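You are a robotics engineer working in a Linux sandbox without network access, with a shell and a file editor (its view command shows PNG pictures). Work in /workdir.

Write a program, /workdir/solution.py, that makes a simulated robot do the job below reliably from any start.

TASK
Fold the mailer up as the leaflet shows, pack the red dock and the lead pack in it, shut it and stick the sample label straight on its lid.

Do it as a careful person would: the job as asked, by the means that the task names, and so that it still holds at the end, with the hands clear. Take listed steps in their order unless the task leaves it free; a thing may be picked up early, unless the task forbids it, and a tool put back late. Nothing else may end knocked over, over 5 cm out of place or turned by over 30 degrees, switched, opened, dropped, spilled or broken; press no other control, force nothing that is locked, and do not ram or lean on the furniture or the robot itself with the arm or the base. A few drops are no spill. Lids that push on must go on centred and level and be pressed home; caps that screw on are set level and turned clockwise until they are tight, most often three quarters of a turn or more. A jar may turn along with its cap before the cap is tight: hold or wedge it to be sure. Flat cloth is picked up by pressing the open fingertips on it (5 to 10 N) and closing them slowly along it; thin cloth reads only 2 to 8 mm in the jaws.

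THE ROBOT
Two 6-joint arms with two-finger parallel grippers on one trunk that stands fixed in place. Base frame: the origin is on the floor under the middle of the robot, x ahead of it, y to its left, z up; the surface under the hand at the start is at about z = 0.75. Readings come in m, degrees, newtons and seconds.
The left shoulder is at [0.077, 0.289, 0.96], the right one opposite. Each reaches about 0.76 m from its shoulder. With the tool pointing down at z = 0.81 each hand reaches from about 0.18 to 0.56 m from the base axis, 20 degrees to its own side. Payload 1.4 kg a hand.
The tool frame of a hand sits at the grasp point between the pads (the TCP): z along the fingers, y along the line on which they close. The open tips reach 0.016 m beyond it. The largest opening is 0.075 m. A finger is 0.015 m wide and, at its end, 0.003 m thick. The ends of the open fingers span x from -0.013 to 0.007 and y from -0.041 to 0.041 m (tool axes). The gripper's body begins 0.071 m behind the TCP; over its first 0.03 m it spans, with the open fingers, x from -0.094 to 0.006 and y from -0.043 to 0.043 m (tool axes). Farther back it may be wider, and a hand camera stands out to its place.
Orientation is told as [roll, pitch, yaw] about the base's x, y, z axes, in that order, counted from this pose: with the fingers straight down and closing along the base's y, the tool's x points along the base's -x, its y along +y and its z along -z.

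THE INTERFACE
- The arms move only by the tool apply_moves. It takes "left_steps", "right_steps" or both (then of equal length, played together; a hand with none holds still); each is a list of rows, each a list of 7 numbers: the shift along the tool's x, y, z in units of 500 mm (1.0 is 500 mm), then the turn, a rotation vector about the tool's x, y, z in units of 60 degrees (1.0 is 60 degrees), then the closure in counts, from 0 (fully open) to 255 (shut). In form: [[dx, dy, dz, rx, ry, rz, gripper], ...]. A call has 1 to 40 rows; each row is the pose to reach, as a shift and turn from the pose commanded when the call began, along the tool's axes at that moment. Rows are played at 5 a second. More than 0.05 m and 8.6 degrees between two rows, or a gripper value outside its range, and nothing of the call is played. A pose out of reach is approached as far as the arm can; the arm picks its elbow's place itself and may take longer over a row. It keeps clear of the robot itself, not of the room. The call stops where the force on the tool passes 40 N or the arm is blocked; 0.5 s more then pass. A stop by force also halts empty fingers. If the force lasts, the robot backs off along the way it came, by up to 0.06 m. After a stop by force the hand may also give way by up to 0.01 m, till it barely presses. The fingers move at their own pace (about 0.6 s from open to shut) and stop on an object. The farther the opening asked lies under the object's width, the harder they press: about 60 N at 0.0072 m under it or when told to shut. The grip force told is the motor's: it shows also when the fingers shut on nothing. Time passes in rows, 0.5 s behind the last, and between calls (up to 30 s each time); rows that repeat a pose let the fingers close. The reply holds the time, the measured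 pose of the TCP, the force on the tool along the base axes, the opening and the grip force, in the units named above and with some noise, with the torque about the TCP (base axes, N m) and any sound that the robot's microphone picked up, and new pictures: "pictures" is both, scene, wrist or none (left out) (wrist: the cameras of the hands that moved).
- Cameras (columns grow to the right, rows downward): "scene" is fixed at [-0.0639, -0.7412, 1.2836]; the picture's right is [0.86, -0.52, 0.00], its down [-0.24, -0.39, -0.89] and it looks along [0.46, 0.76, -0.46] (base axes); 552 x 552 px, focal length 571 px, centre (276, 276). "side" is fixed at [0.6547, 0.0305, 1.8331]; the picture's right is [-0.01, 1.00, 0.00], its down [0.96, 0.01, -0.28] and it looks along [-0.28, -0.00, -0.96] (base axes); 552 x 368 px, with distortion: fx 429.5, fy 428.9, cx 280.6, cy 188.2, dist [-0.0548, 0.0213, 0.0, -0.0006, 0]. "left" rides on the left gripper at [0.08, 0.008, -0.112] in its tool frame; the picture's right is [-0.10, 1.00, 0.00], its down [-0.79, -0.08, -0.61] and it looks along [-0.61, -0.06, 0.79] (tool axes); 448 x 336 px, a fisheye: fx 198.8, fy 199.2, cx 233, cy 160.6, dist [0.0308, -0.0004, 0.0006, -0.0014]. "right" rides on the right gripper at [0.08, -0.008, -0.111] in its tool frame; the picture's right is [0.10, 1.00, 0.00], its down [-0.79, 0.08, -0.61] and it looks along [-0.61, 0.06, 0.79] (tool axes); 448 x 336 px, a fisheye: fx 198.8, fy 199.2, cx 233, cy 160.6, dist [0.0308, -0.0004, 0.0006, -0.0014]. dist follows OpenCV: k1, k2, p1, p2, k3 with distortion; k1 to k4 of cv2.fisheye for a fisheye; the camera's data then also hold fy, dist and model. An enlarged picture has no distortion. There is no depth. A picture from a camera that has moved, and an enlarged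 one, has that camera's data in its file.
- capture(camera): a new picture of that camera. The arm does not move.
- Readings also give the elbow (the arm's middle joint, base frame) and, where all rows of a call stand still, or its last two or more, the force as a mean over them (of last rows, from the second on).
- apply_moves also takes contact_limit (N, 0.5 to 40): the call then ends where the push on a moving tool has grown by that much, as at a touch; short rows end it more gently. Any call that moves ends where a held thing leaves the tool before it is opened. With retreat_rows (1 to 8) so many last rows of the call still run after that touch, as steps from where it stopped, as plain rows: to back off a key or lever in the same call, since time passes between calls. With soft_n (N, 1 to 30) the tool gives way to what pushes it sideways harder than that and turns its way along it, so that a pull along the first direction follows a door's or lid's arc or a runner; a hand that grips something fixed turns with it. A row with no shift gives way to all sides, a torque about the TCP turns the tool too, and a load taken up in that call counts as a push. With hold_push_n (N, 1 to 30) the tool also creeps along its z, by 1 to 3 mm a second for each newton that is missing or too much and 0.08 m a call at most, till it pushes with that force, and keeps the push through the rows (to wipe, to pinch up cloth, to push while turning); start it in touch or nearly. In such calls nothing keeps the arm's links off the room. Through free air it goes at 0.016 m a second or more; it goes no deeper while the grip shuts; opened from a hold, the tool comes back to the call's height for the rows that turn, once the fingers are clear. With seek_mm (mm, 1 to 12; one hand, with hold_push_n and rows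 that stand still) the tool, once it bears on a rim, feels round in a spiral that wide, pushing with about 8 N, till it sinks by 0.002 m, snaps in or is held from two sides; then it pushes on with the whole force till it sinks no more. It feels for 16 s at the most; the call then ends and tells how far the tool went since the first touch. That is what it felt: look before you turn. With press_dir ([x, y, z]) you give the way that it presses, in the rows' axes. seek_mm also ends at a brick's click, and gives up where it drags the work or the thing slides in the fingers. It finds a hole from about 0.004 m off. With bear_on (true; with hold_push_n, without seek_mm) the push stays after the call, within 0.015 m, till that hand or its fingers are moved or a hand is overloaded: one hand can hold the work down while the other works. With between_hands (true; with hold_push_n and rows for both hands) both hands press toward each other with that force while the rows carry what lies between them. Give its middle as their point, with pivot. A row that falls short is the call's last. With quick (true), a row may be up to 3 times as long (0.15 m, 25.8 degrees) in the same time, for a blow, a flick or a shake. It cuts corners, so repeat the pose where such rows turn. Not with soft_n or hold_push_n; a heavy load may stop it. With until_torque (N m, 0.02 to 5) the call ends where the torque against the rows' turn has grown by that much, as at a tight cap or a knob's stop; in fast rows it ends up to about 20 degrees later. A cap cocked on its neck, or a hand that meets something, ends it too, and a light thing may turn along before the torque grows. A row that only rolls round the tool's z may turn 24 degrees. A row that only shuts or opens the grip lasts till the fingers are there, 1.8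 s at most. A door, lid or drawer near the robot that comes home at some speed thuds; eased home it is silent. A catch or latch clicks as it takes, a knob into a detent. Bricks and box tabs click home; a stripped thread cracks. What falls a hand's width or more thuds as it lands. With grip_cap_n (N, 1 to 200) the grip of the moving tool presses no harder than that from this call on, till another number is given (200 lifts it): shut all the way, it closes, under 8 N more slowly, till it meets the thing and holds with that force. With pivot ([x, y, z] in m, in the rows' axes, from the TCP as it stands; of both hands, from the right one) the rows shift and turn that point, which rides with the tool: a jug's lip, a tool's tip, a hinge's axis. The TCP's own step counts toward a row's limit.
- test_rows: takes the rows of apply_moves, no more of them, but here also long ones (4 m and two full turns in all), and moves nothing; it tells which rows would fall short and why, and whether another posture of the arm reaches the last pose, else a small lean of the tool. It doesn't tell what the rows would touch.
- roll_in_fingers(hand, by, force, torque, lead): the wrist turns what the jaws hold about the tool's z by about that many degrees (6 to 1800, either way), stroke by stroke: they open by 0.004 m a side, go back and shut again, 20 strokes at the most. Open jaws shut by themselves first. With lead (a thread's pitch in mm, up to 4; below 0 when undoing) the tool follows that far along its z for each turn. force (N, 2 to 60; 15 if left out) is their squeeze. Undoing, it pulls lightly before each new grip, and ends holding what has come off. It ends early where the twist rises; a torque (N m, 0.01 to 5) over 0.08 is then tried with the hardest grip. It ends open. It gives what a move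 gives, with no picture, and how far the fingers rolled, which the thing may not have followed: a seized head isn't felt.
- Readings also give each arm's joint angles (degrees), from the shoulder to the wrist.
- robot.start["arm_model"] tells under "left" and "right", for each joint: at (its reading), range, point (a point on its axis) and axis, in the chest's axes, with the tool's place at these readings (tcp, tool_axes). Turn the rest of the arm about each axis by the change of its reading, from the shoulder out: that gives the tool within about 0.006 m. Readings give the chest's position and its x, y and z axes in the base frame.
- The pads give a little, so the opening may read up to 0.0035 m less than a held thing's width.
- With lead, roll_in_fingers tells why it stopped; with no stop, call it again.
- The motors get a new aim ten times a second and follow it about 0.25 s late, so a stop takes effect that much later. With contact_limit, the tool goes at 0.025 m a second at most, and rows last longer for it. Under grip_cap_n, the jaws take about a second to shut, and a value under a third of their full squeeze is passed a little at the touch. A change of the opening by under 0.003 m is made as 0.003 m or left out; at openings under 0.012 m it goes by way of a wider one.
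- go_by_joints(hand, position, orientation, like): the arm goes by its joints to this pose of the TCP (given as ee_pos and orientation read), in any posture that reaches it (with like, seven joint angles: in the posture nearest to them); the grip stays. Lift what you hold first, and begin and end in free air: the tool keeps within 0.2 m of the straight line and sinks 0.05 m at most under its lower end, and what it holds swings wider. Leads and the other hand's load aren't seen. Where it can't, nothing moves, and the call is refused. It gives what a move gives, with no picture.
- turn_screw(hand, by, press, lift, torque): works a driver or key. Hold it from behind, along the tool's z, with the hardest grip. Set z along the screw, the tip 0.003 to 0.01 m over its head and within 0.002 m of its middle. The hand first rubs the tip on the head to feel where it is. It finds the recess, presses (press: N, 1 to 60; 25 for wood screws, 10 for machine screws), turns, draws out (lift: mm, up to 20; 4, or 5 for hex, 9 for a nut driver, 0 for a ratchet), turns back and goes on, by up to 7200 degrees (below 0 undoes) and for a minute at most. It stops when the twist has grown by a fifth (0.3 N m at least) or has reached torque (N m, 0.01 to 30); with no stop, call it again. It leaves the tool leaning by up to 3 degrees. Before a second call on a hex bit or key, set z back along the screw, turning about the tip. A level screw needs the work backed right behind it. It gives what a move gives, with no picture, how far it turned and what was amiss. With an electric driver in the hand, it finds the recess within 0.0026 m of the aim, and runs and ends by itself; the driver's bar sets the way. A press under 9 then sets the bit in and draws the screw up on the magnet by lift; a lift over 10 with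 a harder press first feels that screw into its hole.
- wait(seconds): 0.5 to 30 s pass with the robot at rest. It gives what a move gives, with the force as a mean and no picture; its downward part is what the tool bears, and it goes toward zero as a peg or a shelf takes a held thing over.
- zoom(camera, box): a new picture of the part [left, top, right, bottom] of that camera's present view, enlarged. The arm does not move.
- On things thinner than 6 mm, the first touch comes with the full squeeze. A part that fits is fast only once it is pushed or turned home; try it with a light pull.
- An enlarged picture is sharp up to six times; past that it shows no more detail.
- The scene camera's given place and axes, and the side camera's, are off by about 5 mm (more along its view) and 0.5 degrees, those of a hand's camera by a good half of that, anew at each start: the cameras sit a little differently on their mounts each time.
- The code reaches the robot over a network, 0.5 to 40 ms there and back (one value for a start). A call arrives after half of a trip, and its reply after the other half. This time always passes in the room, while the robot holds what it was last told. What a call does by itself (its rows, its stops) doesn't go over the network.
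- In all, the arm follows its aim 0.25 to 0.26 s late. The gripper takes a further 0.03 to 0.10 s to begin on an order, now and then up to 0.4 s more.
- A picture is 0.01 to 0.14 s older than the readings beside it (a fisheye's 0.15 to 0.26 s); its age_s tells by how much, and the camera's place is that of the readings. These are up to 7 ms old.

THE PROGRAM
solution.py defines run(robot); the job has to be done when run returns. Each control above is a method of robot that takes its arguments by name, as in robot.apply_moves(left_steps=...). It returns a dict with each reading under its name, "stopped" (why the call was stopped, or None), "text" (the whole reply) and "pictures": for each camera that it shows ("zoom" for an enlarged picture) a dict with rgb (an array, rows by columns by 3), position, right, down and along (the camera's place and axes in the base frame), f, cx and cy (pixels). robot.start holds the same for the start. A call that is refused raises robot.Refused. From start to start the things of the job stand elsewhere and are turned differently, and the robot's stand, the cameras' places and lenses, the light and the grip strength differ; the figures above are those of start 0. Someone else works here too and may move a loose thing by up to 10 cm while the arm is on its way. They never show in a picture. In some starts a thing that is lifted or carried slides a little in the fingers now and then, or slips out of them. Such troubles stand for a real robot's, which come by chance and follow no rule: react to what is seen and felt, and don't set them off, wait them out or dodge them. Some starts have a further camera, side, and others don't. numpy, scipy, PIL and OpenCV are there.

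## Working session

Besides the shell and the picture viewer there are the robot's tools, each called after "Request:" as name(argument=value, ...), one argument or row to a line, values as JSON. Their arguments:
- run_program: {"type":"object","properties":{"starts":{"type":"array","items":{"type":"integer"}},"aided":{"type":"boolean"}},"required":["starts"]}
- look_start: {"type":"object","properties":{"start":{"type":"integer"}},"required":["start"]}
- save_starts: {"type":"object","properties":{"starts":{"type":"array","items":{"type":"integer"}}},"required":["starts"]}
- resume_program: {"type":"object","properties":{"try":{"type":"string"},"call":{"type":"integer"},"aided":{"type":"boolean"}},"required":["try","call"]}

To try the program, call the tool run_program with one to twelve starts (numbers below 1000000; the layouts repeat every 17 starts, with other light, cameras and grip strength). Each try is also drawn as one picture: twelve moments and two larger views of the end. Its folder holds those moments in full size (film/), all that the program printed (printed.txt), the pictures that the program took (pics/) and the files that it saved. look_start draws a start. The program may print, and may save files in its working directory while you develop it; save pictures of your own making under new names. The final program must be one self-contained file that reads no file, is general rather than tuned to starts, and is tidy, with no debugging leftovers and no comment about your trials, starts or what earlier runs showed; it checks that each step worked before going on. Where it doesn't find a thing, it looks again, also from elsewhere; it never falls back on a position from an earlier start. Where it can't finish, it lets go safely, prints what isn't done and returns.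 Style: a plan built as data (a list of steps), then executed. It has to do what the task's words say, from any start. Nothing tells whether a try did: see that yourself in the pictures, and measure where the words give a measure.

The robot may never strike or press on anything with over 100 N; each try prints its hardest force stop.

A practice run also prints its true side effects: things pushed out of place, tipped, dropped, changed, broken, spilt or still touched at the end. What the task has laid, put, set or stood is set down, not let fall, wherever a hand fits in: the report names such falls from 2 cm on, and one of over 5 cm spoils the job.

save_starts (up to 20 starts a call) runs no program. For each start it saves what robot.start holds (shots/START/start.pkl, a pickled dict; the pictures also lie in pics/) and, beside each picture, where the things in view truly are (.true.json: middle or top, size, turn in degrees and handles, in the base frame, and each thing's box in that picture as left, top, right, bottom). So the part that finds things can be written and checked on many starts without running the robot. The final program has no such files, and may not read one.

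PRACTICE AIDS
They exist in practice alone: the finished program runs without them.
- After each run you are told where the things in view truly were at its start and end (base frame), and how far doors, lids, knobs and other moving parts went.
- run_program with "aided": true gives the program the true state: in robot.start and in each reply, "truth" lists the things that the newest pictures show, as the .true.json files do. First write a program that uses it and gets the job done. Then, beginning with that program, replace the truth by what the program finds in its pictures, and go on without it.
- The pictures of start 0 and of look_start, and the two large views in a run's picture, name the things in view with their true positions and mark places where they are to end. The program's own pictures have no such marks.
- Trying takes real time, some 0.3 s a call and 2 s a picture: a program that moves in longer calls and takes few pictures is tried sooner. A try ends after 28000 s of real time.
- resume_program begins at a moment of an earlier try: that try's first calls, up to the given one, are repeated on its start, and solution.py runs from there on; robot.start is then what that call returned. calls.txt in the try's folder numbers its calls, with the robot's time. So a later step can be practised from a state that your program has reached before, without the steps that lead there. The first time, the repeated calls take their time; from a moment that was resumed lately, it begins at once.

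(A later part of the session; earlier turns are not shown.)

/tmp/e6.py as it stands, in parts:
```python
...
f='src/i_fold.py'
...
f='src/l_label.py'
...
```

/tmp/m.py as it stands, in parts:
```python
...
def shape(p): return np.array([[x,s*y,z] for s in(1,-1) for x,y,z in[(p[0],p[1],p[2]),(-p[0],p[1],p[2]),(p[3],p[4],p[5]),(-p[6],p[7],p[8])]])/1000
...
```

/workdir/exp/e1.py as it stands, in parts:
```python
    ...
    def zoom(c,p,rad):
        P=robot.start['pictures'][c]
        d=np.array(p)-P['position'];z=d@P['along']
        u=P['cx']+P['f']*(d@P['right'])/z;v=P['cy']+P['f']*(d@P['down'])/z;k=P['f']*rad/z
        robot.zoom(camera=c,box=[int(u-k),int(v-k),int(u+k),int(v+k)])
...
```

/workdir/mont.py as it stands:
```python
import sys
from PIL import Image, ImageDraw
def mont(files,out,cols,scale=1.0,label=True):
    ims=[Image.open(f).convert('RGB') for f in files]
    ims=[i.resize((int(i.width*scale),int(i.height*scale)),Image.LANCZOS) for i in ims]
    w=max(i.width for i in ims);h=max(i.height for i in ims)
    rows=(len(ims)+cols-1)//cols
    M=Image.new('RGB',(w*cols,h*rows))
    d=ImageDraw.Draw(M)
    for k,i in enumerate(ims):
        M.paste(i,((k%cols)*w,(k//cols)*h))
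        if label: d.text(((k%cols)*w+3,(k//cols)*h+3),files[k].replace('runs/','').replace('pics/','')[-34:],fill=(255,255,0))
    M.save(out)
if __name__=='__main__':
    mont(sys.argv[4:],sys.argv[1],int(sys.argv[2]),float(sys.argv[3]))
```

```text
start 235: the program ran to its end; ended at 1326 s after 719 calls; force stops 0; side effects: none; picture: runs/130_start235/film.png
truly, at the start (base frame, m): mailer middle [0.462, 0.048, 0.751], turned -126.0 degrees; red dock middle [0.529, -0.246, 0.778], turned 157.0 degrees; mailer inside top [0.465, 0.046, 0.752], turned -126.0 degrees; lead pack middle [0.488, -0.33, 0.764], turned 151.0 degrees; sample label middle [0.478, 0.387, 0.825], turned -117.0 degrees; mailer front wall middle [0.395, 0.097, 0.751], turned to 0.0 degrees (shut 90.0, open 0.0); mailer right front ear middle [0.336, 0.015, 0.751], turned to -0.0 degrees (shut 90.0, open 0.0); mailer left front ear middle [0.456, 0.178, 0.751], turned to -0.0 degrees (shut 90.0, open 0.0); mailer right outer wall middle [0.395, -0.043, 0.751], turned to -0.0 degrees (shut 90.0, open 0.0); mailer left outer wall middle [0.529, 0.14, 0.751], turned to -0.0 degrees (shut 90.0, open 0.0); mailer right wall top middle [0.375, -0.07, 0.751], turned to -0.0 degrees (shut 90.0, open 0.0); mailer left wall top middle [0.549, 0.167, 0.751], turned to -0.0 degrees (shut 90.0, open 0.0); mailer right inner wall middle [0.355, -0.097, 0.751], turned to -0.0 degrees (shut 90.0, open 0.0); mailer left inner wall middle [0.569, 0.194, 0.751], turned to -0.0 degrees (shut 90.0, open 0.0); label feeder middle [0.516, 0.367, 0.787], turned -117.0 degrees; mailer back wall middle [0.529, -0.001, 0.751], turned to -0.0 degrees (shut 90.0, open 0.0)
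truly, at the end (base frame, m): mailer middle [0.412, -0.016, 0.751], turned -116.0 degrees; red dock middle [0.43, 0.006, 0.776], turned 65.0 degrees; mailer inside top [0.416, -0.018, 0.752], turned -116.0 degrees; sample label middle [0.404, -0.035, 0.814], turned -116.0 degrees; mailer right wall top middle [0.377, -0.086, 0.815], turned to 90.0 degrees (shut 90.0, open 0.0); mailer right outer wall middle [0.376, -0.088, 0.783], turned to 89.6 degrees (shut 90.0, open 0.0); mailer right back ear middle [0.403, -0.099, 0.781], turned to 89.5 degrees (shut 90.0, open 0.0); mailer right inner wall middle [0.379, -0.084, 0.784], turned to 89.3 degrees (shut 90.0, open 0.0); mailer right lid wing middle [0.382, -0.078, 0.789], turned to 97.2 degrees (shut 90.0, open 0.0); mailer right front ear middle [0.352, -0.073, 0.782], turned to 89.5 degrees (shut 90.0, open 0.0); label feeder middle [0.516, 0.367, 0.787], turned -118.0 degrees; sample tray middle [0.509, -0.287, 0.756], turned 154.0 degrees; mailer left front ear middle [0.422, 0.067, 0.782], turned to 89.5 degrees (shut 90.0, open 0.0); mailer left wall top middle [0.448, 0.055, 0.815], turned to 94.7 degrees (shut 90.0, open 0.0); mailer left outer wall middle [0.449, 0.057, 0.783], turned to 89.6 degrees (shut 90.0, open 0.0); mailer left lid wing middle [0.444, 0.046, 0.789], turned to 96.7 degrees (shut 90.0, open 0.0)
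truly, parts that move: mailer front wall turns from 90 (shut) to 0 (open) degrees: 0 at the start, 0 to 146.7 on the way, 89.4 at the end; mailer right front ear turns from 90 (shut) to 0 (open) degrees: -0 at the start, -20.5 to 153.7 on the way, 89.5 at the end; mailer left front ear turns from 90 (shut) to 0 (open) degrees: -0 at the start, -20.5 to 148.4 on the way, 89.5 at the end; mailer right outer wall turns from 90 (shut) to 0 (open) degrees: -0 at the start, -0 to 90.5 on the way, 89.6 at the end; mailer left outer wall turns from 90 (shut) to 0 (open) degrees: -0 at the start, -0 to 90.4 on the way, 89.6 at the end; mailer right wall top turns from 90 (shut) to 0 (open) degrees: -0 at the start, -1.9 to 90.3 on the way, 90 at the end; mailer left wall top turns from 90 (shut) to 0 (open) degrees: -0 at the start, -2 to 96.1 on the way, 94.7 at the end; mailer right inner wall turns from 90 (shut) to 0 (open) degrees: -0 at the start, -0 to 128.5 on the way, 89.3 at the end
While trying to raise the front wall: the left hand lost its way.
While trying to kink the right flap: the right hand lost its way.

start 236: the program ran to its end; ended at 1312 s after 726 calls; force stops 0; side effects: none; picture: runs/130_start236/film.png
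truly, at the start (base frame, m): mailer middle [0.344, 0.068, 0.751], turned -74.0 degrees; red dock middle [0.565, -0.26, 0.778], turned 112.0 degrees; mailer inside top [0.347, 0.069, 0.752], turned -74.0 degrees; lead pack middle [0.477, -0.291, 0.764], turned 106.0 degrees; sample label middle [0.384, 0.352, 0.825], turned -101.0 degrees; mailer left outer wall middle [0.312, 0.177, 0.751], turned to -0.0 degrees (shut 90.0, open 0.0); mailer left back ear middle [0.394, 0.187, 0.751], turned to 0.0 degrees (shut 90.0, open 0.0); mailer left wall top middle [0.303, 0.21, 0.751], turned to -0.0 degrees (shut 90.0, open 0.0); mailer left inner wall middle [0.294, 0.242, 0.751], turned to -0.0 degrees (shut 90.0, open 0.0); mailer left front ear middle [0.238, 0.143, 0.751], turned to -0.0 degrees (shut 90.0, open 0.0); mailer back wall middle [0.423, 0.091, 0.751], turned to -0.0 degrees (shut 90.0, open 0.0); mailer left lid wing middle [0.476, 0.206, 0.751], turned to 0.0 degrees (shut 90.0, open 0.0); label feeder middle [0.426, 0.344, 0.787], turned -101.0 degrees; mailer right front ear middle [0.293, -0.051, 0.751], turned to -0.0 degrees (shut 90.0, open 0.0); mailer front wall middle [0.264, 0.045, 0.751], turned to 0.0 degrees (shut 90.0, open 0.0); mailer lid middle [0.502, 0.114, 0.751], turned to -0.0 degrees (shut 90.0, open 0.0)
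truly, at the end (base frame, m): mailer middle [0.399, -0.01, 0.751], turned -96.0 degrees; red dock middle [0.408, 0.011, 0.776], turned 83.0 degrees; mailer inside top [0.403, -0.011, 0.752], turned -96.0 degrees; lead pack middle [0.404, -0.035, 0.762], turned 84.0 degrees; sample label middle [0.393, -0.03, 0.814], turned -95.0 degrees; label feeder middle [0.426, 0.344, 0.787], turned -100.0 degrees; mailer right wall top middle [0.391, -0.089, 0.815], turned to 91.6 degrees (shut 90.0, open 0.0); mailer right front ear middle [0.363, -0.086, 0.782], turned to 89.5 degrees (shut 90.0, open 0.0); mailer left wall top middle [0.407, 0.068, 0.815], turned to 95.0 degrees (shut 90.0, open 0.0); mailer right outer wall middle [0.391, -0.091, 0.783], turned to 89.6 degrees (shut 90.0, open 0.0); mailer right lid wing middle [0.393, -0.082, 0.789], turned to 91.4 degrees (shut 90.0, open 0.0); mailer right inner wall middle [0.392, -0.086, 0.784], turned to 87.8 degrees (shut 90.0, open 0.0); mailer left front ear middle [0.378, 0.071, 0.782], turned to 89.5 degrees (shut 90.0, open 0.0); mailer left outer wall middle [0.407, 0.07, 0.783], turned to 89.6 degrees (shut 90.0, open 0.0); mailer left inner wall middle [0.407, 0.065, 0.783], turned to 84.4 degrees (shut 90.0, open 0.0); mailer left lid wing middle [0.406, 0.058, 0.789], turned to 99.1 degrees (shut 90.0, open 0.0)
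truly, parts that move: mailer left outer wall turns from 90 (shut) to 0 (open) degrees: -0 at the start, -0 to 90.4 on the way, 89.6 at the end; mailer left back ear turns from 90 (shut) to 0 (open) degrees: 0 at the start, -51.4 to 148.3 on the way, 89.5 at the end; mailer left wall top turns from 90 (shut) to 0 (open) degrees: -0 at the start, -0 to 96.2 on the way, 95 at the end; mailer left inner wall turns from 90 (shut) to 0 (open) degrees: -0 at the start, -0 to 138.9 on the way, 84.4 at the end; mailer left front ear turns from 90 (shut) to 0 (open) degrees: -0 at the start, -10.5 to 151.9 on the way, 89.5 at the end; mailer back wall turns from 90 (shut) to 0 (open) degrees: -0 at the start, -0.3 to 155.7 on the way, 90.9 at the end; mailer left lid wing turns from 90 (shut) to 0 (open) degrees: 0 at the start, 0 to 170 on the way, 99.1 at the end; mailer right front ear turns from 90 (shut) to 0 (open) degrees: -0 at the start, -10.5 to 153.4 on the way, 89.5 at the end
While trying to raise the front wall: the right hand lost its way.
While trying to raise the front wall: the right hand lost its way.
While trying to raise the front wall: a move fell short: out of reach.
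While trying to raise the front wall: a move fell short: out of reach.
While trying to lift a wing: the left hand lost its way.

start 237: the program ran to its end; ended at 1398 s after 780 calls; force stops 0; side effects: none; picture: runs/130_start237/film.png
truly, at the start (base frame, m): mailer middle [0.261, 0.347, 0.751], turned -59.0 degrees; red dock middle [0.66, 0.186, 0.778], turned 50.0 degrees; mailer inside top [0.264, 0.349, 0.752], turned -59.0 degrees; lead pack middle [0.591, 0.249, 0.764], turned 44.0 degrees; sample label middle [0.047, 0.607, 0.825], turned -32.0 degrees; mailer left back ear middle [0.279, 0.475, 0.751], turned to 0.0 degrees (shut 90.0, open 0.0); mailer back wall middle [0.332, 0.389, 0.751], turned to -0.0 degrees (shut 90.0, open 0.0); mailer left lid wing middle [0.354, 0.514, 0.751], turned to 0.0 degrees (shut 90.0, open 0.0); mailer lid middle [0.403, 0.431, 0.751], turned to -0.0 degrees (shut 90.0, open 0.0); mailer left outer wall middle [0.203, 0.444, 0.751], turned to -0.0 degrees (shut 90.0, open 0.0); mailer left wall top middle [0.186, 0.473, 0.751], turned to -0.0 degrees (shut 90.0, open 0.0); mailer left inner wall middle [0.168, 0.502, 0.751], turned to -0.0 degrees (shut 90.0, open 0.0); mailer right back ear middle [0.383, 0.302, 0.751], turned to 0.0 degrees (shut 90.0, open 0.0); mailer tuck flap middle [0.47, 0.471, 0.751], turned to -0.0 degrees (shut 90.0, open 0.0); mailer right lid wing middle [0.453, 0.349, 0.751], turned to 0.0 degrees (shut 90.0, open 0.0); mailer left front ear middle [0.14, 0.391, 0.751], turned to -0.0 degrees (shut 90.0, open 0.0)
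truly, at the end (base frame, m): mailer middle [0.39, 0.24, 0.751], turned -86.0 degrees; red dock middle [0.385, 0.268, 0.776], turned 92.0 degrees; mailer inside top [0.394, 0.24, 0.752], turned -86.0 degrees; lead pack middle [0.398, 0.216, 0.762], turned 93.0 degrees; sample label middle [0.389, 0.218, 0.814], turned -86.0 degrees; mailer left wall top middle [0.385, 0.319, 0.815], turned to 94.7 degrees (shut 90.0, open 0.0); mailer lid middle [0.39, 0.24, 0.813], turned to 91.4 degrees (shut 90.0, open 0.0); mailer front wall middle [0.339, 0.237, 0.783], turned to 89.4 degrees (shut 90.0, open 0.0); mailer tuck flap middle [0.341, 0.237, 0.782], turned to 88.2 degrees (shut 90.0, open 0.0); mailer left front ear middle [0.356, 0.317, 0.782], turned to 89.5 degrees (shut 90.0, open 0.0); mailer left lid wing middle [0.386, 0.31, 0.789], turned to 96.2 degrees (shut 90.0, open 0.0); mailer left inner wall middle [0.385, 0.316, 0.783], turned to 84.6 degrees (shut 90.0, open 0.0); mailer left outer wall middle [0.385, 0.321, 0.783], turned to 89.6 degrees (shut 90.0, open 0.0); mailer right wall top middle [0.396, 0.162, 0.815], turned to 89.5 degrees (shut 90.0, open 0.0); mailer right lid wing middle [0.396, 0.169, 0.789], turned to 93.3 degrees (shut 90.0, open 0.0); mailer right front ear middle [0.367, 0.16, 0.782], turned to 89.5 degrees (shut 90.0, open 0.0)
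truly, parts that move: mailer left back ear turns from 90 (shut) to 0 (open) degrees: 0 at the start, -27.7 to 147.9 on the way, 89.5 at the end; mailer back wall turns from 90 (shut) to 0 (open) degrees: -0 at the start, -0 to 149.6 on the way, 90.9 at the end; mailer left lid wing turns from 90 (shut) to 0 (open) degrees: 0 at the start, 0 to 165.8 on the way, 96.2 at the end; mailer lid turns from 90 (shut) to 0 (open) degrees: -0 at the start, -80.3 to 91.5 on the way, 91.4 at the end; mailer left outer wall turns from 90 (shut) to 0 (open) degrees: -0 at the start, -0 to 90.4 on the way, 89.6 at the end; mailer left wall top turns from 90 (shut) to 0 (open) degrees: -0 at the start, -0 to 96.1 on the way, 94.7 at the end; mailer left inner wall turns from 90 (shut) to 0 (open) degrees: -0 at the start, -0 to 138.5 on the way, 84.6 at the end; mailer right back ear turns from 90 (shut) to 0 (open) degrees: 0 at the start, -27.7 to 154.8 on the way, 89.5 at the end
While trying to raise the front wall: the right hand lost its way.

start 238: the program ran to its end; ended at 1646 s after 820 calls; force stops 0; side effects: none; picture: runs/130_start238/film.png
truly, at the start (base frame, m): mailer middle [0.377, 0.041, 0.751], turned -106.0 degrees; red dock middle [0.244, -0.265, 0.778], turned -106.0 degrees; mailer inside top [0.381, 0.04, 0.752], turned -106.0 degrees; lead pack middle [0.332, -0.296, 0.764], turned -112.0 degrees; sample label middle [0.466, 0.32, 0.825], turned -70.0 degrees; mailer left front ear middle [0.326, 0.161, 0.751], turned to -0.0 degrees (shut 90.0, open 0.0); mailer front wall middle [0.297, 0.064, 0.751], turned to 0.0 degrees (shut 90.0, open 0.0); mailer left outer wall middle [0.407, 0.15, 0.751], turned to -0.0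 degrees (shut 90.0, open 0.0); mailer right inner wall middle [0.327, -0.133, 0.751], turned to -0.0 degrees (shut 90.0, open 0.0); mailer right wall top middle [0.336, -0.1, 0.751], turned to -0.0 degrees (shut 90.0, open 0.0); mailer left wall top middle [0.417, 0.183, 0.751], turned to -0.0 degrees (shut 90.0, open 0.0); mailer right outer wall middle [0.346, -0.067, 0.751], turned to -0.0 degrees (shut 90.0, open 0.0); mailer left inner wall middle [0.426, 0.215, 0.751], turned to -0.0 degrees (shut 90.0, open 0.0); mailer right front ear middle [0.271, -0.033, 0.751], turned to -0.0 degrees (shut 90.0, open 0.0); sample tray middle [0.286, -0.28, 0.756], turned -109.0 degrees; mailer right back ear middle [0.427, -0.078, 0.751], turned to 0.0 degrees (shut 90.0, open 0.0)
truly, at the end (base frame, m): mailer middle [0.4, 0.008, 0.751], turned -89.0 degrees; red dock middle [0.411, 0.034, 0.776], turned -89.0 degrees; mailer inside top [0.404, 0.008, 0.752], turned -89.0 degrees; lead pack middle [0.406, -0.018, 0.762], turned -90.0 degrees; sample label middle [0.397, -0.012, 0.814], turned -89.0 degrees; sample tray middle [0.286, -0.279, 0.756], turned -109.0 degrees; mailer left wall top middle [0.399, 0.087, 0.815], turned to 91.7 degrees (shut 90.0, open 0.0); mailer left front ear middle [0.37, 0.086, 0.782], turned to 89.5 degrees (shut 90.0, open 0.0); mailer left outer wall middle [0.398, 0.089, 0.783], turned to 89.6 degrees (shut 90.0, open 0.0); mailer left lid wing middle [0.399, 0.08, 0.789], turned to 90.7 degrees (shut 90.0, open 0.0); mailer left inner wall middle [0.399, 0.084, 0.784], turned to 87.6 degrees (shut 90.0, open 0.0); label feeder middle [0.506, 0.335, 0.787], turned -70.0 degrees; mailer left back ear middle [0.427, 0.087, 0.781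], turned to 89.5 degrees (shut 90.0, open 0.0); mailer right wall top middle [0.402, -0.071, 0.815], turned to 94.9 degrees (shut 90.0, open 0.0); mailer right front ear middle [0.373, -0.071, 0.782], turned to 89.5 degrees (shut 90.0, open 0.0); mailer right outer wall middle [0.402, -0.073, 0.783], turned to 89.6 degrees (shut 90.0, open 0.0)
truly, parts that move: mailer left front ear turns from 90 (shut) to 0 (open) degrees: -0 at the start, -9.6 to 152.4 on the way, 89.5 at the end; mailer front wall turns from 90 (shut) to 0 (open) degrees: 0 at the start, 0 to 142.8 on the way, 89.4 at the end; mailer left outer wall turns from 90 (shut) to 0 (open) degrees: -0 at the start, -0 to 90.4 on the way, 89.6 at the end; mailer right inner wall turns from 90 (shut) to 0 (open) degrees: -0 at the start, -0 to 128.8 on the way, 84.5 at the end; mailer right wall top turns from 90 (shut) to 0 (open) degrees: -0 at the start, -0 to 96.3 on the way, 94.9 at the end; mailer left wall top turns from 90 (shut) to 0 (open) degrees: -0 at the start, -0 to 92.2 on the way, 91.7 at the end; mailer right outer wall turns from 90 (shut) to 0 (open) degrees: -0 at the start, -0.1 to 108.2 on the way, 89.6 at the end; mailer left inner wall turns from 90 (shut) to 0 (open) degrees: -0 at the start, -0 to 138.6 on the way, 87.6 at the end
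While trying to roll in the right wall: the right hand lost its way.

start 239: the program ran to its end; ended at 1112 s after 599 calls; force stops 0; side effects: none; picture: runs/130_start239/film.png
truly, at the start (base frame, m): mailer middle [0.475, 0.033, 0.751], turned -146.0 degrees; red dock middle [0.435, -0.323, 0.778], turned 87.0 degrees; mailer inside top [0.477, 0.03, 0.752], turned -146.0 degrees; lead pack middle [0.342, -0.313, 0.764], turned 81.0 degrees; sample label middle [0.56, 0.38, 0.825], turned -138.0 degrees; mailer right inner wall middle [0.324, -0.067, 0.751], turned to -0.0 degrees (shut 90.0, open 0.0); mailer right wall top middle [0.352, -0.049, 0.751], turned to -0.0 degrees (shut 90.0, open 0.0); mailer right outer wall middle [0.381, -0.029, 0.751], turned to -0.0 degrees (shut 90.0, open 0.0); mailer right back ear middle [0.436, -0.09, 0.751], turned to 0.0 degrees (shut 90.0, open 0.0); mailer right lid wing middle [0.487, -0.158, 0.751], turned to 0.0 degrees (shut 90.0, open 0.0); sample tray middle [0.39, -0.318, 0.756], turned 84.0 degrees; mailer right front ear middle [0.346, 0.045, 0.751], turned to -0.0 degrees (shut 90.0, open 0.0); mailer back wall middle [0.521, -0.036, 0.751], turned to -0.0 degrees (shut 90.0, open 0.0); mailer lid middle [0.566, -0.104, 0.751], turned to -0.0 degrees (shut 90.0, open 0.0); mailer front wall middle [0.429, 0.102, 0.751], turned to 0.0 degrees (shut 90.0, open 0.0); dustpan middle [0.181, 0.803, 0.88], turned -12.0 degrees
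truly, at the end (base frame, m): mailer middle [0.424, -0.077, 0.751], turned -127.0 degrees; red dock middle [0.441, -0.057, 0.776], turned 53.0 degrees; mailer inside top [0.428, -0.079, 0.752], turned -127.0 degrees; sample label middle [0.406, -0.094, 0.814], turned -127.0 degrees; mailer right wall top middle [0.377, -0.14, 0.815], turned to 90.1 degrees (shut 90.0, open 0.0); sample tray middle [0.39, -0.318, 0.756], turned 84.0 degrees; mailer right outer wall middle [0.376, -0.142, 0.783], turned to 89.6 degrees (shut 90.0, open 0.0); mailer right lid wing middle [0.383, -0.133, 0.789], turned to 96.3 degrees (shut 90.0, open 0.0); mailer right inner wall middle [0.379, -0.138, 0.784], turned to 89.3 degrees (shut 90.0, open 0.0); mailer right back ear middle [0.4, -0.157, 0.781], turned to 89.5 degrees (shut 90.0, open 0.0); mailer right front ear middle [0.354, -0.123, 0.782], turned to 89.5 degrees (shut 90.0, open 0.0); mailer lid middle [0.425, -0.077, 0.813], turned to 91.5 degrees (shut 90.0, open 0.0); mailer back wall middle [0.465, -0.107, 0.783], turned to 90.9 degrees (shut 90.0, open 0.0); mailer tuck flap middle [0.385, -0.047, 0.782], turned to 88.1 degrees (shut 90.0, open 0.0); mailer front wall middle [0.383, -0.046, 0.783], turned to 89.4 degrees (shut 90.0, open 0.0); mailer left wall top middle [0.471, -0.014, 0.815], turned to 94.9 degrees (shut 90.0, open 0.0)
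truly, parts that move: mailer right inner wall turns from 90 (shut) to 0 (open) degrees: -0 at the start, -0 to 129.8 on the way, 89.3 at the end; mailer right wall top turns from 90 (shut) to 0 (open) degrees: -0 at the start, -0 to 90.3 on the way, 90.1 at the end; mailer right outer wall turns from 90 (shut) to 0 (open) degrees: -0 at the start, -0 to 90.5 on the way, 89.6 at the end; mailer right back ear turns from 90 (shut) to 0 (open) degrees: 0 at the start, -25.9 to 143.4 on the way, 89.5 at the end; mailer right lid wing turns from 90 (shut) to 0 (open) degrees: 0 at the start, 0 to 165.9 on the way, 96.3 at the end; mailer right front ear turns from 90 (shut) to 0 (open) degrees: -0 at the start, -14.5 to 152.9 on the way, 89.5 at the end; mailer back wall turns from 90 (shut) to 0 (open) degrees: -0 at the start, -0 to 148.6 on the way, 90.9 at the end; mailer lid turns from 90 (shut) to 0 (open) degrees: -0 at the start, -92.5 to 91.5 on the way, 91.5 at the end
While trying to raise the front wall: the left hand lost its way.
While trying to raise the front wall: the left hand lost its way.

start 240: the program ran to its end; ended at 1180 s after 621 calls; force stops 0; side effects: none; picture: runs/130_start240/film.png
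truly, at the start (base frame, m): mailer middle [0.443, -0.196, 0.751], turned -73.0 degrees; red dock middle [0.367, -0.479, 0.778], turned 34.0 degrees; mailer inside top [0.447, -0.195, 0.752], turned -73.0 degrees; lead pack middle [0.319, -0.399, 0.764], turned 28.0 degrees; sample label middle [0.545, 0.19, 0.825], turned -109.0 degrees; mailer left front ear middle [0.336, -0.124, 0.751], turned to -0.0 degrees (shut 90.0, open 0.0); mailer left inner wall middle [0.391, -0.023, 0.751], turned to -0.0 degrees (shut 90.0, open 0.0); mailer left wall top middle [0.401, -0.055, 0.751], turned to -0.0 degrees (shut 90.0, open 0.0); mailer left outer wall middle [0.411, -0.088, 0.751], turned to -0.0 degrees (shut 90.0, open 0.0); mailer front wall middle [0.364, -0.22, 0.751], turned to 0.0 degrees (shut 90.0, open 0.0); mailer right front ear middle [0.395, -0.316, 0.751], turned to -0.0 degrees (shut 90.0, open 0.0); mailer left back ear middle [0.492, -0.076, 0.751], turned to 0.0 degrees (shut 90.0, open 0.0); sample tray middle [0.344, -0.44, 0.756], turned 31.0 degrees; mailer right outer wall middle [0.476, -0.305, 0.751], turned to -0.0 degrees (shut 90.0, open 0.0); mailer back wall middle [0.523, -0.172, 0.751], turned to -0.0 degrees (shut 90.0, open 0.0); mailer right wall top middle [0.486, -0.337, 0.751], turned to -0.0 degrees (shut 90.0, open 0.0)
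truly, at the end (base frame, m): mailer middle [0.387, -0.011, 0.751], turned -99.0 degrees; red dock middle [0.399, 0.014, 0.776], turned 85.0 degrees; mailer inside top [0.391, -0.011, 0.752], turned -99.0 degrees; lead pack middle [0.383, -0.036, 0.762], turned 81.0 degrees; sample label middle [0.382, -0.031, 0.814], turned -98.0 degrees; mailer right wall top middle [0.375, -0.089, 0.815], turned to 90.6 degrees (shut 90.0, open 0.0); sample tray middle [0.344, -0.44, 0.756], turned 31.0 degrees; mailer right front ear middle [0.346, -0.084, 0.782], turned to 89.5 degrees (shut 90.0, open 0.0); mailer right outer wall middle [0.375, -0.091, 0.783], turned to 89.6 degrees (shut 90.0, open 0.0); mailer left wall top middle [0.399, 0.067, 0.815], turned to 94.9 degrees (shut 90.0, open 0.0); mailer right inner wall middle [0.375, -0.086, 0.784], turned to 88.7 degrees (shut 90.0, open 0.0); mailer right lid wing middle [0.377, -0.08, 0.789], turned to 95.7 degrees (shut 90.0, open 0.0); mailer right back ear middle [0.403, -0.093, 0.781], turned to 89.5 degrees (shut 90.0, open 0.0); mailer left front ear middle [0.37, 0.071, 0.782], turned to 89.5 degrees (shut 90.0, open 0.0); mailer left outer wall middle [0.399, 0.069, 0.783], turned to 89.6 degrees (shut 90.0, open 0.0); mailer left inner wall middle [0.398, 0.064, 0.783], turned to 84.4 degrees (shut 90.0, open 0.0)
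truly, parts that move: mailer left front ear turns from 90 (shut) to 0 (open) degrees: -0 at the start, -11.6 to 150.8 on the way, 89.5 at the end; mailer left inner wall turns from 90 (shut) to 0 (open) degrees: -0 at the start, -0 to 138.7 on the way, 84.4 at the end; mailer left wall top turns from 90 (shut) to 0 (open) degrees: -0 at the start, -0 to 96.1 on the way, 94.9 at the end; mailer left outer wall turns from 90 (shut) to 0 (open) degrees: -0 at the start, -0 to 90.4 on the way, 89.6 at the end; mailer front wall turns from 90 (shut) to 0 (open) degrees: 0 at the start, 0 to 143.8 on the way, 89.4 at the end; mailer right front ear turns from 90 (shut) to 0 (open) degrees: -0 at the start, -11.6 to 150.4 on the way, 89.5 at the end; mailer left back ear turns from 90 (shut) to 0 (open) degrees: 0 at the start, -30.2 to 148.1 on the way, 89.5 at the end; mailer right outer wall turns from 90 (shut) to 0 (open) degrees: -0 at the start, -0 to 91 on the way, 89.6 at the end
While trying to lift a wing: the right hand lost its way.

start 241: the program ran to its end; ended at 1188 s after 630 calls; force stops 0; side effects: none; picture: runs/130_start241/film.png
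truly, at the start (base frame, m): mailer middle [0.385, 0.051, 0.751], turned -93.0 degrees; red dock middle [0.487, -0.235, 0.778], turned 164.0 degrees; mailer inside top [0.389, 0.05, 0.752], turned -93.0 degrees; lead pack middle [0.457, -0.323, 0.764], turned 158.0 degrees; sample label middle [0.351, 0.412, 0.825], turned -112.0 degrees; mailer left front ear middle [0.31, 0.156, 0.751], turned to -0.0 degrees (shut 90.0, open 0.0); mailer right inner wall middle [0.375, -0.13, 0.751], turned to -0.0 degrees (shut 90.0, open 0.0); mailer front wall middle [0.303, 0.055, 0.751], turned to 0.0 degrees (shut 90.0, open 0.0); mailer left outer wall middle [0.391, 0.163, 0.751], turned to -0.0 degrees (shut 90.0, open 0.0); mailer right wall top middle [0.377, -0.097, 0.751], turned to -0.0 degrees (shut 90.0, open 0.0); mailer right front ear middle [0.298, -0.046, 0.751], turned to -0.0 degrees (shut 90.0, open 0.0); mailer left wall top middle [0.393, 0.198, 0.751], turned to -0.0 degrees (shut 90.0, open 0.0); mailer right outer wall middle [0.379, -0.062, 0.751], turned to -0.0 degrees (shut 90.0, open 0.0); mailer left inner wall middle [0.395, 0.231, 0.751], turned to -0.0 degrees (shut 90.0, open 0.0); mailer left back ear middle [0.472, 0.147, 0.751], turned to 0.0 degrees (shut 90.0, open 0.0); mailer right back ear middle [0.461, -0.055, 0.751], turned to 0.0 degrees (shut 90.0, open 0.0)
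truly, at the end (base frame, m): mailer middle [0.411, -0.002, 0.751], turned -113.0 degrees; red dock middle [0.423, 0.023, 0.776], turned 68.0 degrees; mailer inside top [0.415, -0.003, 0.752], turned -113.0 degrees; lead pack middle [0.403, -0.026, 0.762], turned 66.0 degrees; sample label middle [0.404, -0.019, 0.814], turned -114.0 degrees; label feeder middle [0.391, 0.396, 0.787], turned -112.0 degrees; mailer right wall top middle [0.38, -0.074, 0.815], turned to 90.3 degrees (shut 90.0, open 0.0); sample tray middle [0.473, -0.277, 0.756], turned 161.0 degrees; mailer right outer wall middle [0.379, -0.076, 0.783], turned to 89.6 degrees (shut 90.0, open 0.0); mailer right inner wall middle [0.381, -0.071, 0.784], turned to 89.0 degrees (shut 90.0, open 0.0); mailer right lid wing middle [0.384, -0.066, 0.789], turned to 96.5 degrees (shut 90.0, open 0.0); mailer right front ear middle [0.353, -0.062, 0.782], turned to 89.5 degrees (shut 90.0, open 0.0); mailer left front ear middle [0.415, 0.082, 0.782], turned to 89.5 degrees (shut 90.0, open 0.0); mailer left wall top middle [0.442, 0.071, 0.815], turned to 95.0 degrees (shut 90.0, open 0.0); mailer left outer wall middle [0.443, 0.073, 0.783], turned to 89.6 degrees (shut 90.0, open 0.0); mailer left inner wall middle [0.441, 0.068, 0.783], turned to 84.4 degrees (shut 90.0, open 0.0)
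truly, parts that move: mailer left front ear turns from 90 (shut) to 0 (open) degrees: -0 at the start, -19.8 to 150.2 on the way, 89.5 at the end; mailer right inner wall turns from 90 (shut) to 0 (open) degrees: -0 at the start, -0 to 129.6 on the way, 89 at the end; mailer front wall turns from 90 (shut) to 0 (open) degrees: 0 at the start, 0 to 146.5 on the way, 89.4 at the end; mailer left outer wall turns from 90 (shut) to 0 (open) degrees: -0 at the start, -0 to 90.4 on the way, 89.6 at the end; mailer right wall top turns from 90 (shut) to 0 (open) degrees: -0 at the start, -0.1 to 90.7 on the way, 90.3 at the end; mailer right front ear turns from 90 (shut) to 0 (open) degrees: -0 at the start, -19.8 to 154.7 on the way, 89.5 at the end; mailer left wall top turns from 90 (shut) to 0 (open) degrees: -0 at the start, -0 to 96.2 on the way, 95 at the end; mailer right outer wall turns from 90 (shut) to 0 (open) degrees: -0 at the start, -0 to 90.5 on the way, 89.6 at the end

start 242: the program ran to its end; ended at 1274 s after 680 calls; force stops 0; side effects: none; picture: runs/130_start242/film.png
truly, at the start (base frame, m): mailer middle [0.376, 0.038, 0.751], turned -108.0 degrees; red dock middle [0.389, -0.326, 0.778], turned 6.0 degrees; mailer inside top [0.38, 0.037, 0.752], turned -108.0 degrees; lead pack middle [0.385, -0.233, 0.764], turned 0.0 degrees; sample label middle [0.297, 0.415, 0.825], turned -99.0 degrees; mailer right inner wall middle [0.32, -0.134, 0.751], turned to -0.0 degrees (shut 90.0, open 0.0); mailer front wall middle [0.298, 0.064, 0.751], turned to 0.0 degrees (shut 90.0, open 0.0); mailer right wall top middle [0.33, -0.102, 0.751], turned to -0.0 degrees (shut 90.0, open 0.0); mailer left front ear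 middle [0.331, 0.159, 0.751], turned to -0.0 degrees (shut 90.0, open 0.0); mailer right outer wall middle [0.341, -0.069, 0.751], turned to -0.0 degrees (shut 90.0, open 0.0); mailer left outer wall middle [0.412, 0.145, 0.751], turned to -0.0 degrees (shut 90.0, open 0.0); mailer right front ear middle [0.268, -0.032, 0.751], turned to -0.0 degrees (shut 90.0, open 0.0); mailer right back ear middle [0.422, -0.083, 0.751], turned to 0.0 degrees (shut 90.0, open 0.0); mailer left wall top middle [0.423, 0.178, 0.751], turned to -0.0 degrees (shut 90.0, open 0.0); sample tray middle [0.387, -0.281, 0.756], turned 3.0 degrees; mailer left inner wall middle [0.433, 0.21, 0.751], turned to -0.0 degrees (shut 90.0, open 0.0)
truly, at the end (base frame, m): mailer middle [0.395, -0.006, 0.751], turned -109.0 degrees; red dock middle [0.406, 0.018, 0.776], turned 72.0 degrees; mailer inside top [0.399, -0.007, 0.752], turned -109.0 degrees; lead pack middle [0.388, -0.03, 0.762], turned -109.0 degrees; sample label middle [0.392, -0.026, 0.814], turned -110.0 degrees; label feeder middle [0.339, 0.408, 0.787], turned -99.0 degrees; sample tray middle [0.387, -0.281, 0.756], turned 3.0 degrees; mailer right wall top middle [0.369, -0.08, 0.815], turned to 89.1 degrees (shut 90.0, open 0.0); mailer right outer wall middle [0.369, -0.082, 0.783], turned to 89.6 degrees (shut 90.0, open 0.0); mailer right inner wall middle [0.37, -0.077, 0.784], turned to 90.3 degrees (shut 90.0, open 0.0); mailer right front ear middle [0.342, -0.071, 0.782], turned to 89.5 degrees (shut 90.0, open 0.0); mailer right lid wing middle [0.373, -0.072, 0.789], turned to 96.1 degrees (shut 90.0, open 0.0); mailer left wall top middle [0.421, 0.069, 0.815], turned to 95.0 degrees (shut 90.0, open 0.0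); mailer left front ear middle [0.394, 0.078, 0.782], turned to 89.5 degrees (shut 90.0, open 0.0); mailer lid middle [0.396, -0.006, 0.813], turned to 91.5 degrees (shut 90.0, open 0.0); mailer left outer wall middle [0.422, 0.071, 0.783], turned to 89.6 degrees (shut 90.0, open 0.0)
truly, parts that move: mailer right inner wall turns from 90 (shut) to 0 (open) degrees: -0 at the start, -0 to 132.5 on the way, 90.3 at the end; mailer front wall turns from 90 (shut) to 0 (open) degrees: 0 at the start, 0 to 144.3 on the way, 89.4 at the end; mailer right wall top turns from 90 (shut) to 0 (open) degrees: -0 at the start, -0 to 89.5 on the way, 89.1 at the end; mailer left front ear turns from 90 (shut) to 0 (open) degrees: -0 at the start, -12.6 to 150 on the way, 89.5 at the end; mailer right outer wall turns from 90 (shut) to 0 (open) degrees: -0 at the start, -0 to 90.9 on the way, 89.6 at the end; mailer left outer wall turns from 90 (shut) to 0 (open) degrees: -0 at the start, -0 to 90.4 on the way, 89.6 at the end; mailer right front ear turns from 90 (shut) to 0 (open) degrees: -0 at the start, -12.6 to 153.2 on the way, 89.5 at the end; mailer right back ear turns from 90 (shut) to 0 (open) degrees: 0 at the start, -29.8 to 151.4 on the way, 89.5 at the end

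start 243: the program ran to its end; ended at 1222 s after 668 calls; force stops 0; side effects: none; picture: runs/130_start243/film.png
truly, at the start (base frame, m): mailer middle [0.398, 0.147, 0.751], turned -76.0 degrees; red dock middle [0.532, -0.17, 0.779], turned -2.0 degrees; mailer inside top [0.402, 0.148, 0.752], turned -76.0 degrees; lead pack middle [0.539, -0.077, 0.765], turned -8.0 degrees; sample label middle [0.277, 0.476, 0.825], turned -60.0 degrees; mailer left front ear middle [0.296, 0.225, 0.751], turned to -0.0 degrees (shut 90.0, open 0.0); mailer front wall middle [0.318, 0.127, 0.751], turned to -0.0 degrees (shut 90.0, open 0.0); mailer left outer wall middle [0.372, 0.256, 0.751], turned to -0.0 degrees (shut 90.0, open 0.0); mailer left wall top middle [0.364, 0.29, 0.751], turned to -0.0 degrees (shut 90.0, open 0.0); mailer right front ear middle [0.343, 0.029, 0.751], turned to -0.0 degrees (shut 90.0, open 0.0); mailer left inner wall middle [0.356, 0.322, 0.751], turned to -0.0 degrees (shut 90.0, open 0.0); mailer left back ear middle [0.454, 0.264, 0.751], turned to -0.0 degrees (shut 90.0, open 0.0); mailer back wall middle [0.479, 0.166, 0.751], turned to 0.0 degrees (shut 90.0, open 0.0); mailer right outer wall middle [0.425, 0.037, 0.751], turned to 0.1 degrees (shut 90.0, open 0.0); mailer right wall top middle [0.433, 0.003, 0.751], turned to -0.1 degrees (shut 90.0, open 0.0); mailer right back ear middle [0.501, 0.068, 0.751], turned to 0.0 degrees (shut 90.0, open 0.0)
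truly, at the end (base frame, m): mailer middle [0.37, 0.091, 0.751], turned -76.0 degrees; red dock middle [0.372, 0.119, 0.776], turned -75.0 degrees; mailer inside top [0.374, 0.092, 0.752], turned -76.0 degrees; lead pack middle [0.38, 0.068, 0.762], turned -77.0 degrees; sample label middle [0.374, 0.074, 0.814], turned -76.0 degrees; mailer left wall top middle [0.352, 0.167, 0.815], turned to 90.4 degrees (shut 90.0, open 0.0); mailer left front ear middle [0.324, 0.16, 0.782], turned to 89.5 degrees (shut 90.0, open 0.0); mailer left outer wall middle [0.351, 0.169, 0.783], turned to 89.6 degrees (shut 90.0, open 0.0); mailer left lid wing middle [0.354, 0.161, 0.789], turned to 90.8 degrees (shut 90.0, open 0.0); mailer left inner wall middle [0.352, 0.164, 0.784], turned to 89.0 degrees (shut 90.0, open 0.0); mailer lid middle [0.371, 0.091, 0.813], turned to 91.5 degrees (shut 90.0, open 0.0); mailer front wall middle [0.321, 0.079, 0.783], turned to 89.4 degrees (shut 90.0, open 0.0); mailer tuck flap middle [0.323, 0.079, 0.782], turned to 88.1 degrees (shut 90.0, open 0.0); label feeder middle [0.314, 0.498, 0.787], turned -60.0 degrees; mailer back wall middle [0.419, 0.103, 0.783], turned to 90.9 degrees (shut 90.0, open 0.0); mailer right wall top middle [0.389, 0.014, 0.815], turned to 94.9 degrees (shut 90.0, open 0.0)
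truly, parts that move: mailer left front ear turns from 90 (shut) to 0 (open) degrees: -0 at the start, -12.4 to 151.7 on the way, 89.5 at the end; mailer front wall turns from 90 (shut) to 0 (open) degrees: -0 at the start, -0 to 144.2 on the way, 89.4 at the end; mailer left outer wall turns from 90 (shut) to 0 (open) degrees: -0 at the start, -0 to 90.4 on the way, 89.6 at the end; mailer left wall top turns from 90 (shut) to 0 (open) degrees: -0 at the start, -0 to 90.8 on the way, 90.4 at the end; mailer right front ear turns from 90 (shut) to 0 (open) degrees: -0 at the start, -12.4 to 149.4 on the way, 89.5 at the end; mailer left inner wall turns from 90 (shut) to 0 (open) degrees: -0 at the start, -0 to 139 on the way, 89 at the end; mailer left back ear turns from 90 (shut) to 0 (open) degrees: -0 at the start, -27.7 to 145.8 on the way, 89.5 at the end; mailer back wall turns from 90 (shut) to 0 (open) degrees: 0 at the start, 0 to 150.4 on the way, 90.9 at the end
While trying to raise the front wall: a move fell short: out of reach.
```

```bash
cd /workdir; ls runs/130_start235 runs/130_start235/film; cat pic.py; for s in 235 239; do echo; grep -n 'grip_cap_n' runs/130_start$s/calls.txt | tail -8 | cut -c1-120; done; tail -3 runs/130_start235/calls.txt | cut -c1-200; cat ends.py
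```

```text
runs/130_start235:
calls.txt
film
film.png
pics
printed.txt
solution.py

runs/130_start235/film:
00_0s.png
01_41s.png
02_84s.png
03_159s.png
04_237s.png
05_346s.png
06_434s.png
07_636s.png
08_752s.png
09_932s.png
10_1096s.png
11_1326s.png
"""pic.py RUN cols scale calls... : montage of the pictures taken at these calls"""
import sys,glob,os
run=sorted(glob.glob('/workdir/runs/'+sys.argv[1]+'*'))[-1]
calls=[int(l.split()[0]) for l in open(run+'/calls.txt') if l.split()[0].isdigit() and l.split()[3] in('capture','zoom')]
fs=sorted(glob.glob(run+'/pics/*.png'),key=lambda f:int(f.split('/')[-1].split('_')[0]))
m=dict(zip(calls[::-1],fs[::-1]));want=[]
for a in sys.argv[4:]:
    lo,hi=(a.split('-')*2)[:2];want+=[c for c in calls if int(lo)<=c<=int(hi) and c in m]
print(want);os.system('rm -f v/a.png; python3 mont.py v/a.png %s %s %s'%(sys.argv[2],sys.argv[3],' '.join(m[c] for c in want)))


717 1321.0 s zoom
718 1323.3 s apply_moves
719 1325.8 s apply_moves
import glob,re,sys,numpy as np
for d in sorted(glob.glob('/workdir/runs/'+sys.argv[1]+'*')):
    L=open(d+'/log.txt').read();l=[x for x in L.split('\n') if x.startswith('END')]
    if not l: continue
    M=eval(re.search(r'M=(\(.*?\)|None)',l[0])[1]);T=re.search(r"'sample label', (\[.*?\]), (\S+?)\)",l[0])
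    if M and T:
        a=np.radians(M[1]);p=(np.array(eval(T[1]))-M[0])*1e3
        print(d[-2:],np.round([p[0]*np.cos(a)+p[1]*np.sin(a),p[1]*np.cos(a)-p[0]*np.sin(a),p[2]]),(float(T[2])-M[1]+135)%90-45,re.findall(r'label (\[.*)',L)[-1:])
```

```bash
cd /workdir && python3 - <<'E'
import numpy as np
R={232:((.372,-.023,-91),(.37,-.044,-91)),233:((.353,.033,-83),(.354,.012,-82)),234:((.397,.004,-94),(.398,-.02,-94)),235:((.412,-.016,-116),(.404,-.035,-116)),
236:((.399,-.01,-96),(.393,-.03,-95)),237:((.39,.24,-86),(.389,.218,-86)),238:((.4,.008,-89),(.397,-.012,-89)),239:((.424,-.077,-127),(.406,-.094,-127)),
240:((.387,-.011,-99),(.382,-.031,-98)),241:((.411,-.002,-113),(.404,-.019,-114)),242:((.395,-.006,-109),(.392,-.026,-110)),243:((.37,.091,-76),(.374,.074,-76))}
for s,(m,l) in R.items():
    a=np.radians(m[2]+90);d=np.subtract(l[:2],m[:2])*1e3
    print(s,np.round([d@[np.cos(a),np.sin(a)],d@[-np.sin(a),np.cos(a)]+20],1),l[2]-m[2])
E
```

```text
232 [-1.6 -1. ] 0
233 [-1.6 -1. ] 1
234 [ 2.7 -3.9] 0
235 [ 1.1 -0.6] 0
236 [-3.9 -0.5] 1
237 [-2.5 -1.9] 0
238 [-3.3  0.1] 0
239 [-4.1 -4.4] 0
240 [-1.8 -0.5] 1
241 [0.2 1.6] -1
242 [3.7 0.1] -1
243 [-0.2  2.5] 0
```

```bash
cd /workdir && rm -f v/a.png v/b.png v/c.png && python3 mont.py v/b.png 4 0.72 $(for s in 232 233 234 235 236 237 238 239 240 241 242 243; do ls runs/130_start$s/film/11_*; done) && python3 - <<'E'
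import glob,cv2,numpy as np,os
out=[]
for s in range(232,244):
    fs=sorted(glob.glob('runs/130_start%d/pics/*zoom.png'%s),key=lambda f:int(f.split('/')[-1].split('_')[0]))[-45:]
    def score(f):
        b,g,r=cv2.split(cv2.imread(f).astype(float))
        if r.shape[0]>500: return 0
        return ((r>2.2*g)&(r>60)).mean()*((r>1.15*g)&(r<1.7*g)&(g>1.15*b)).mean()**2
    out.append(max(fs,key=score))
os.system('python3 mont.py v/c.png 4 0.75 '+' '.join(out))
E
```

```text
(no output)
```

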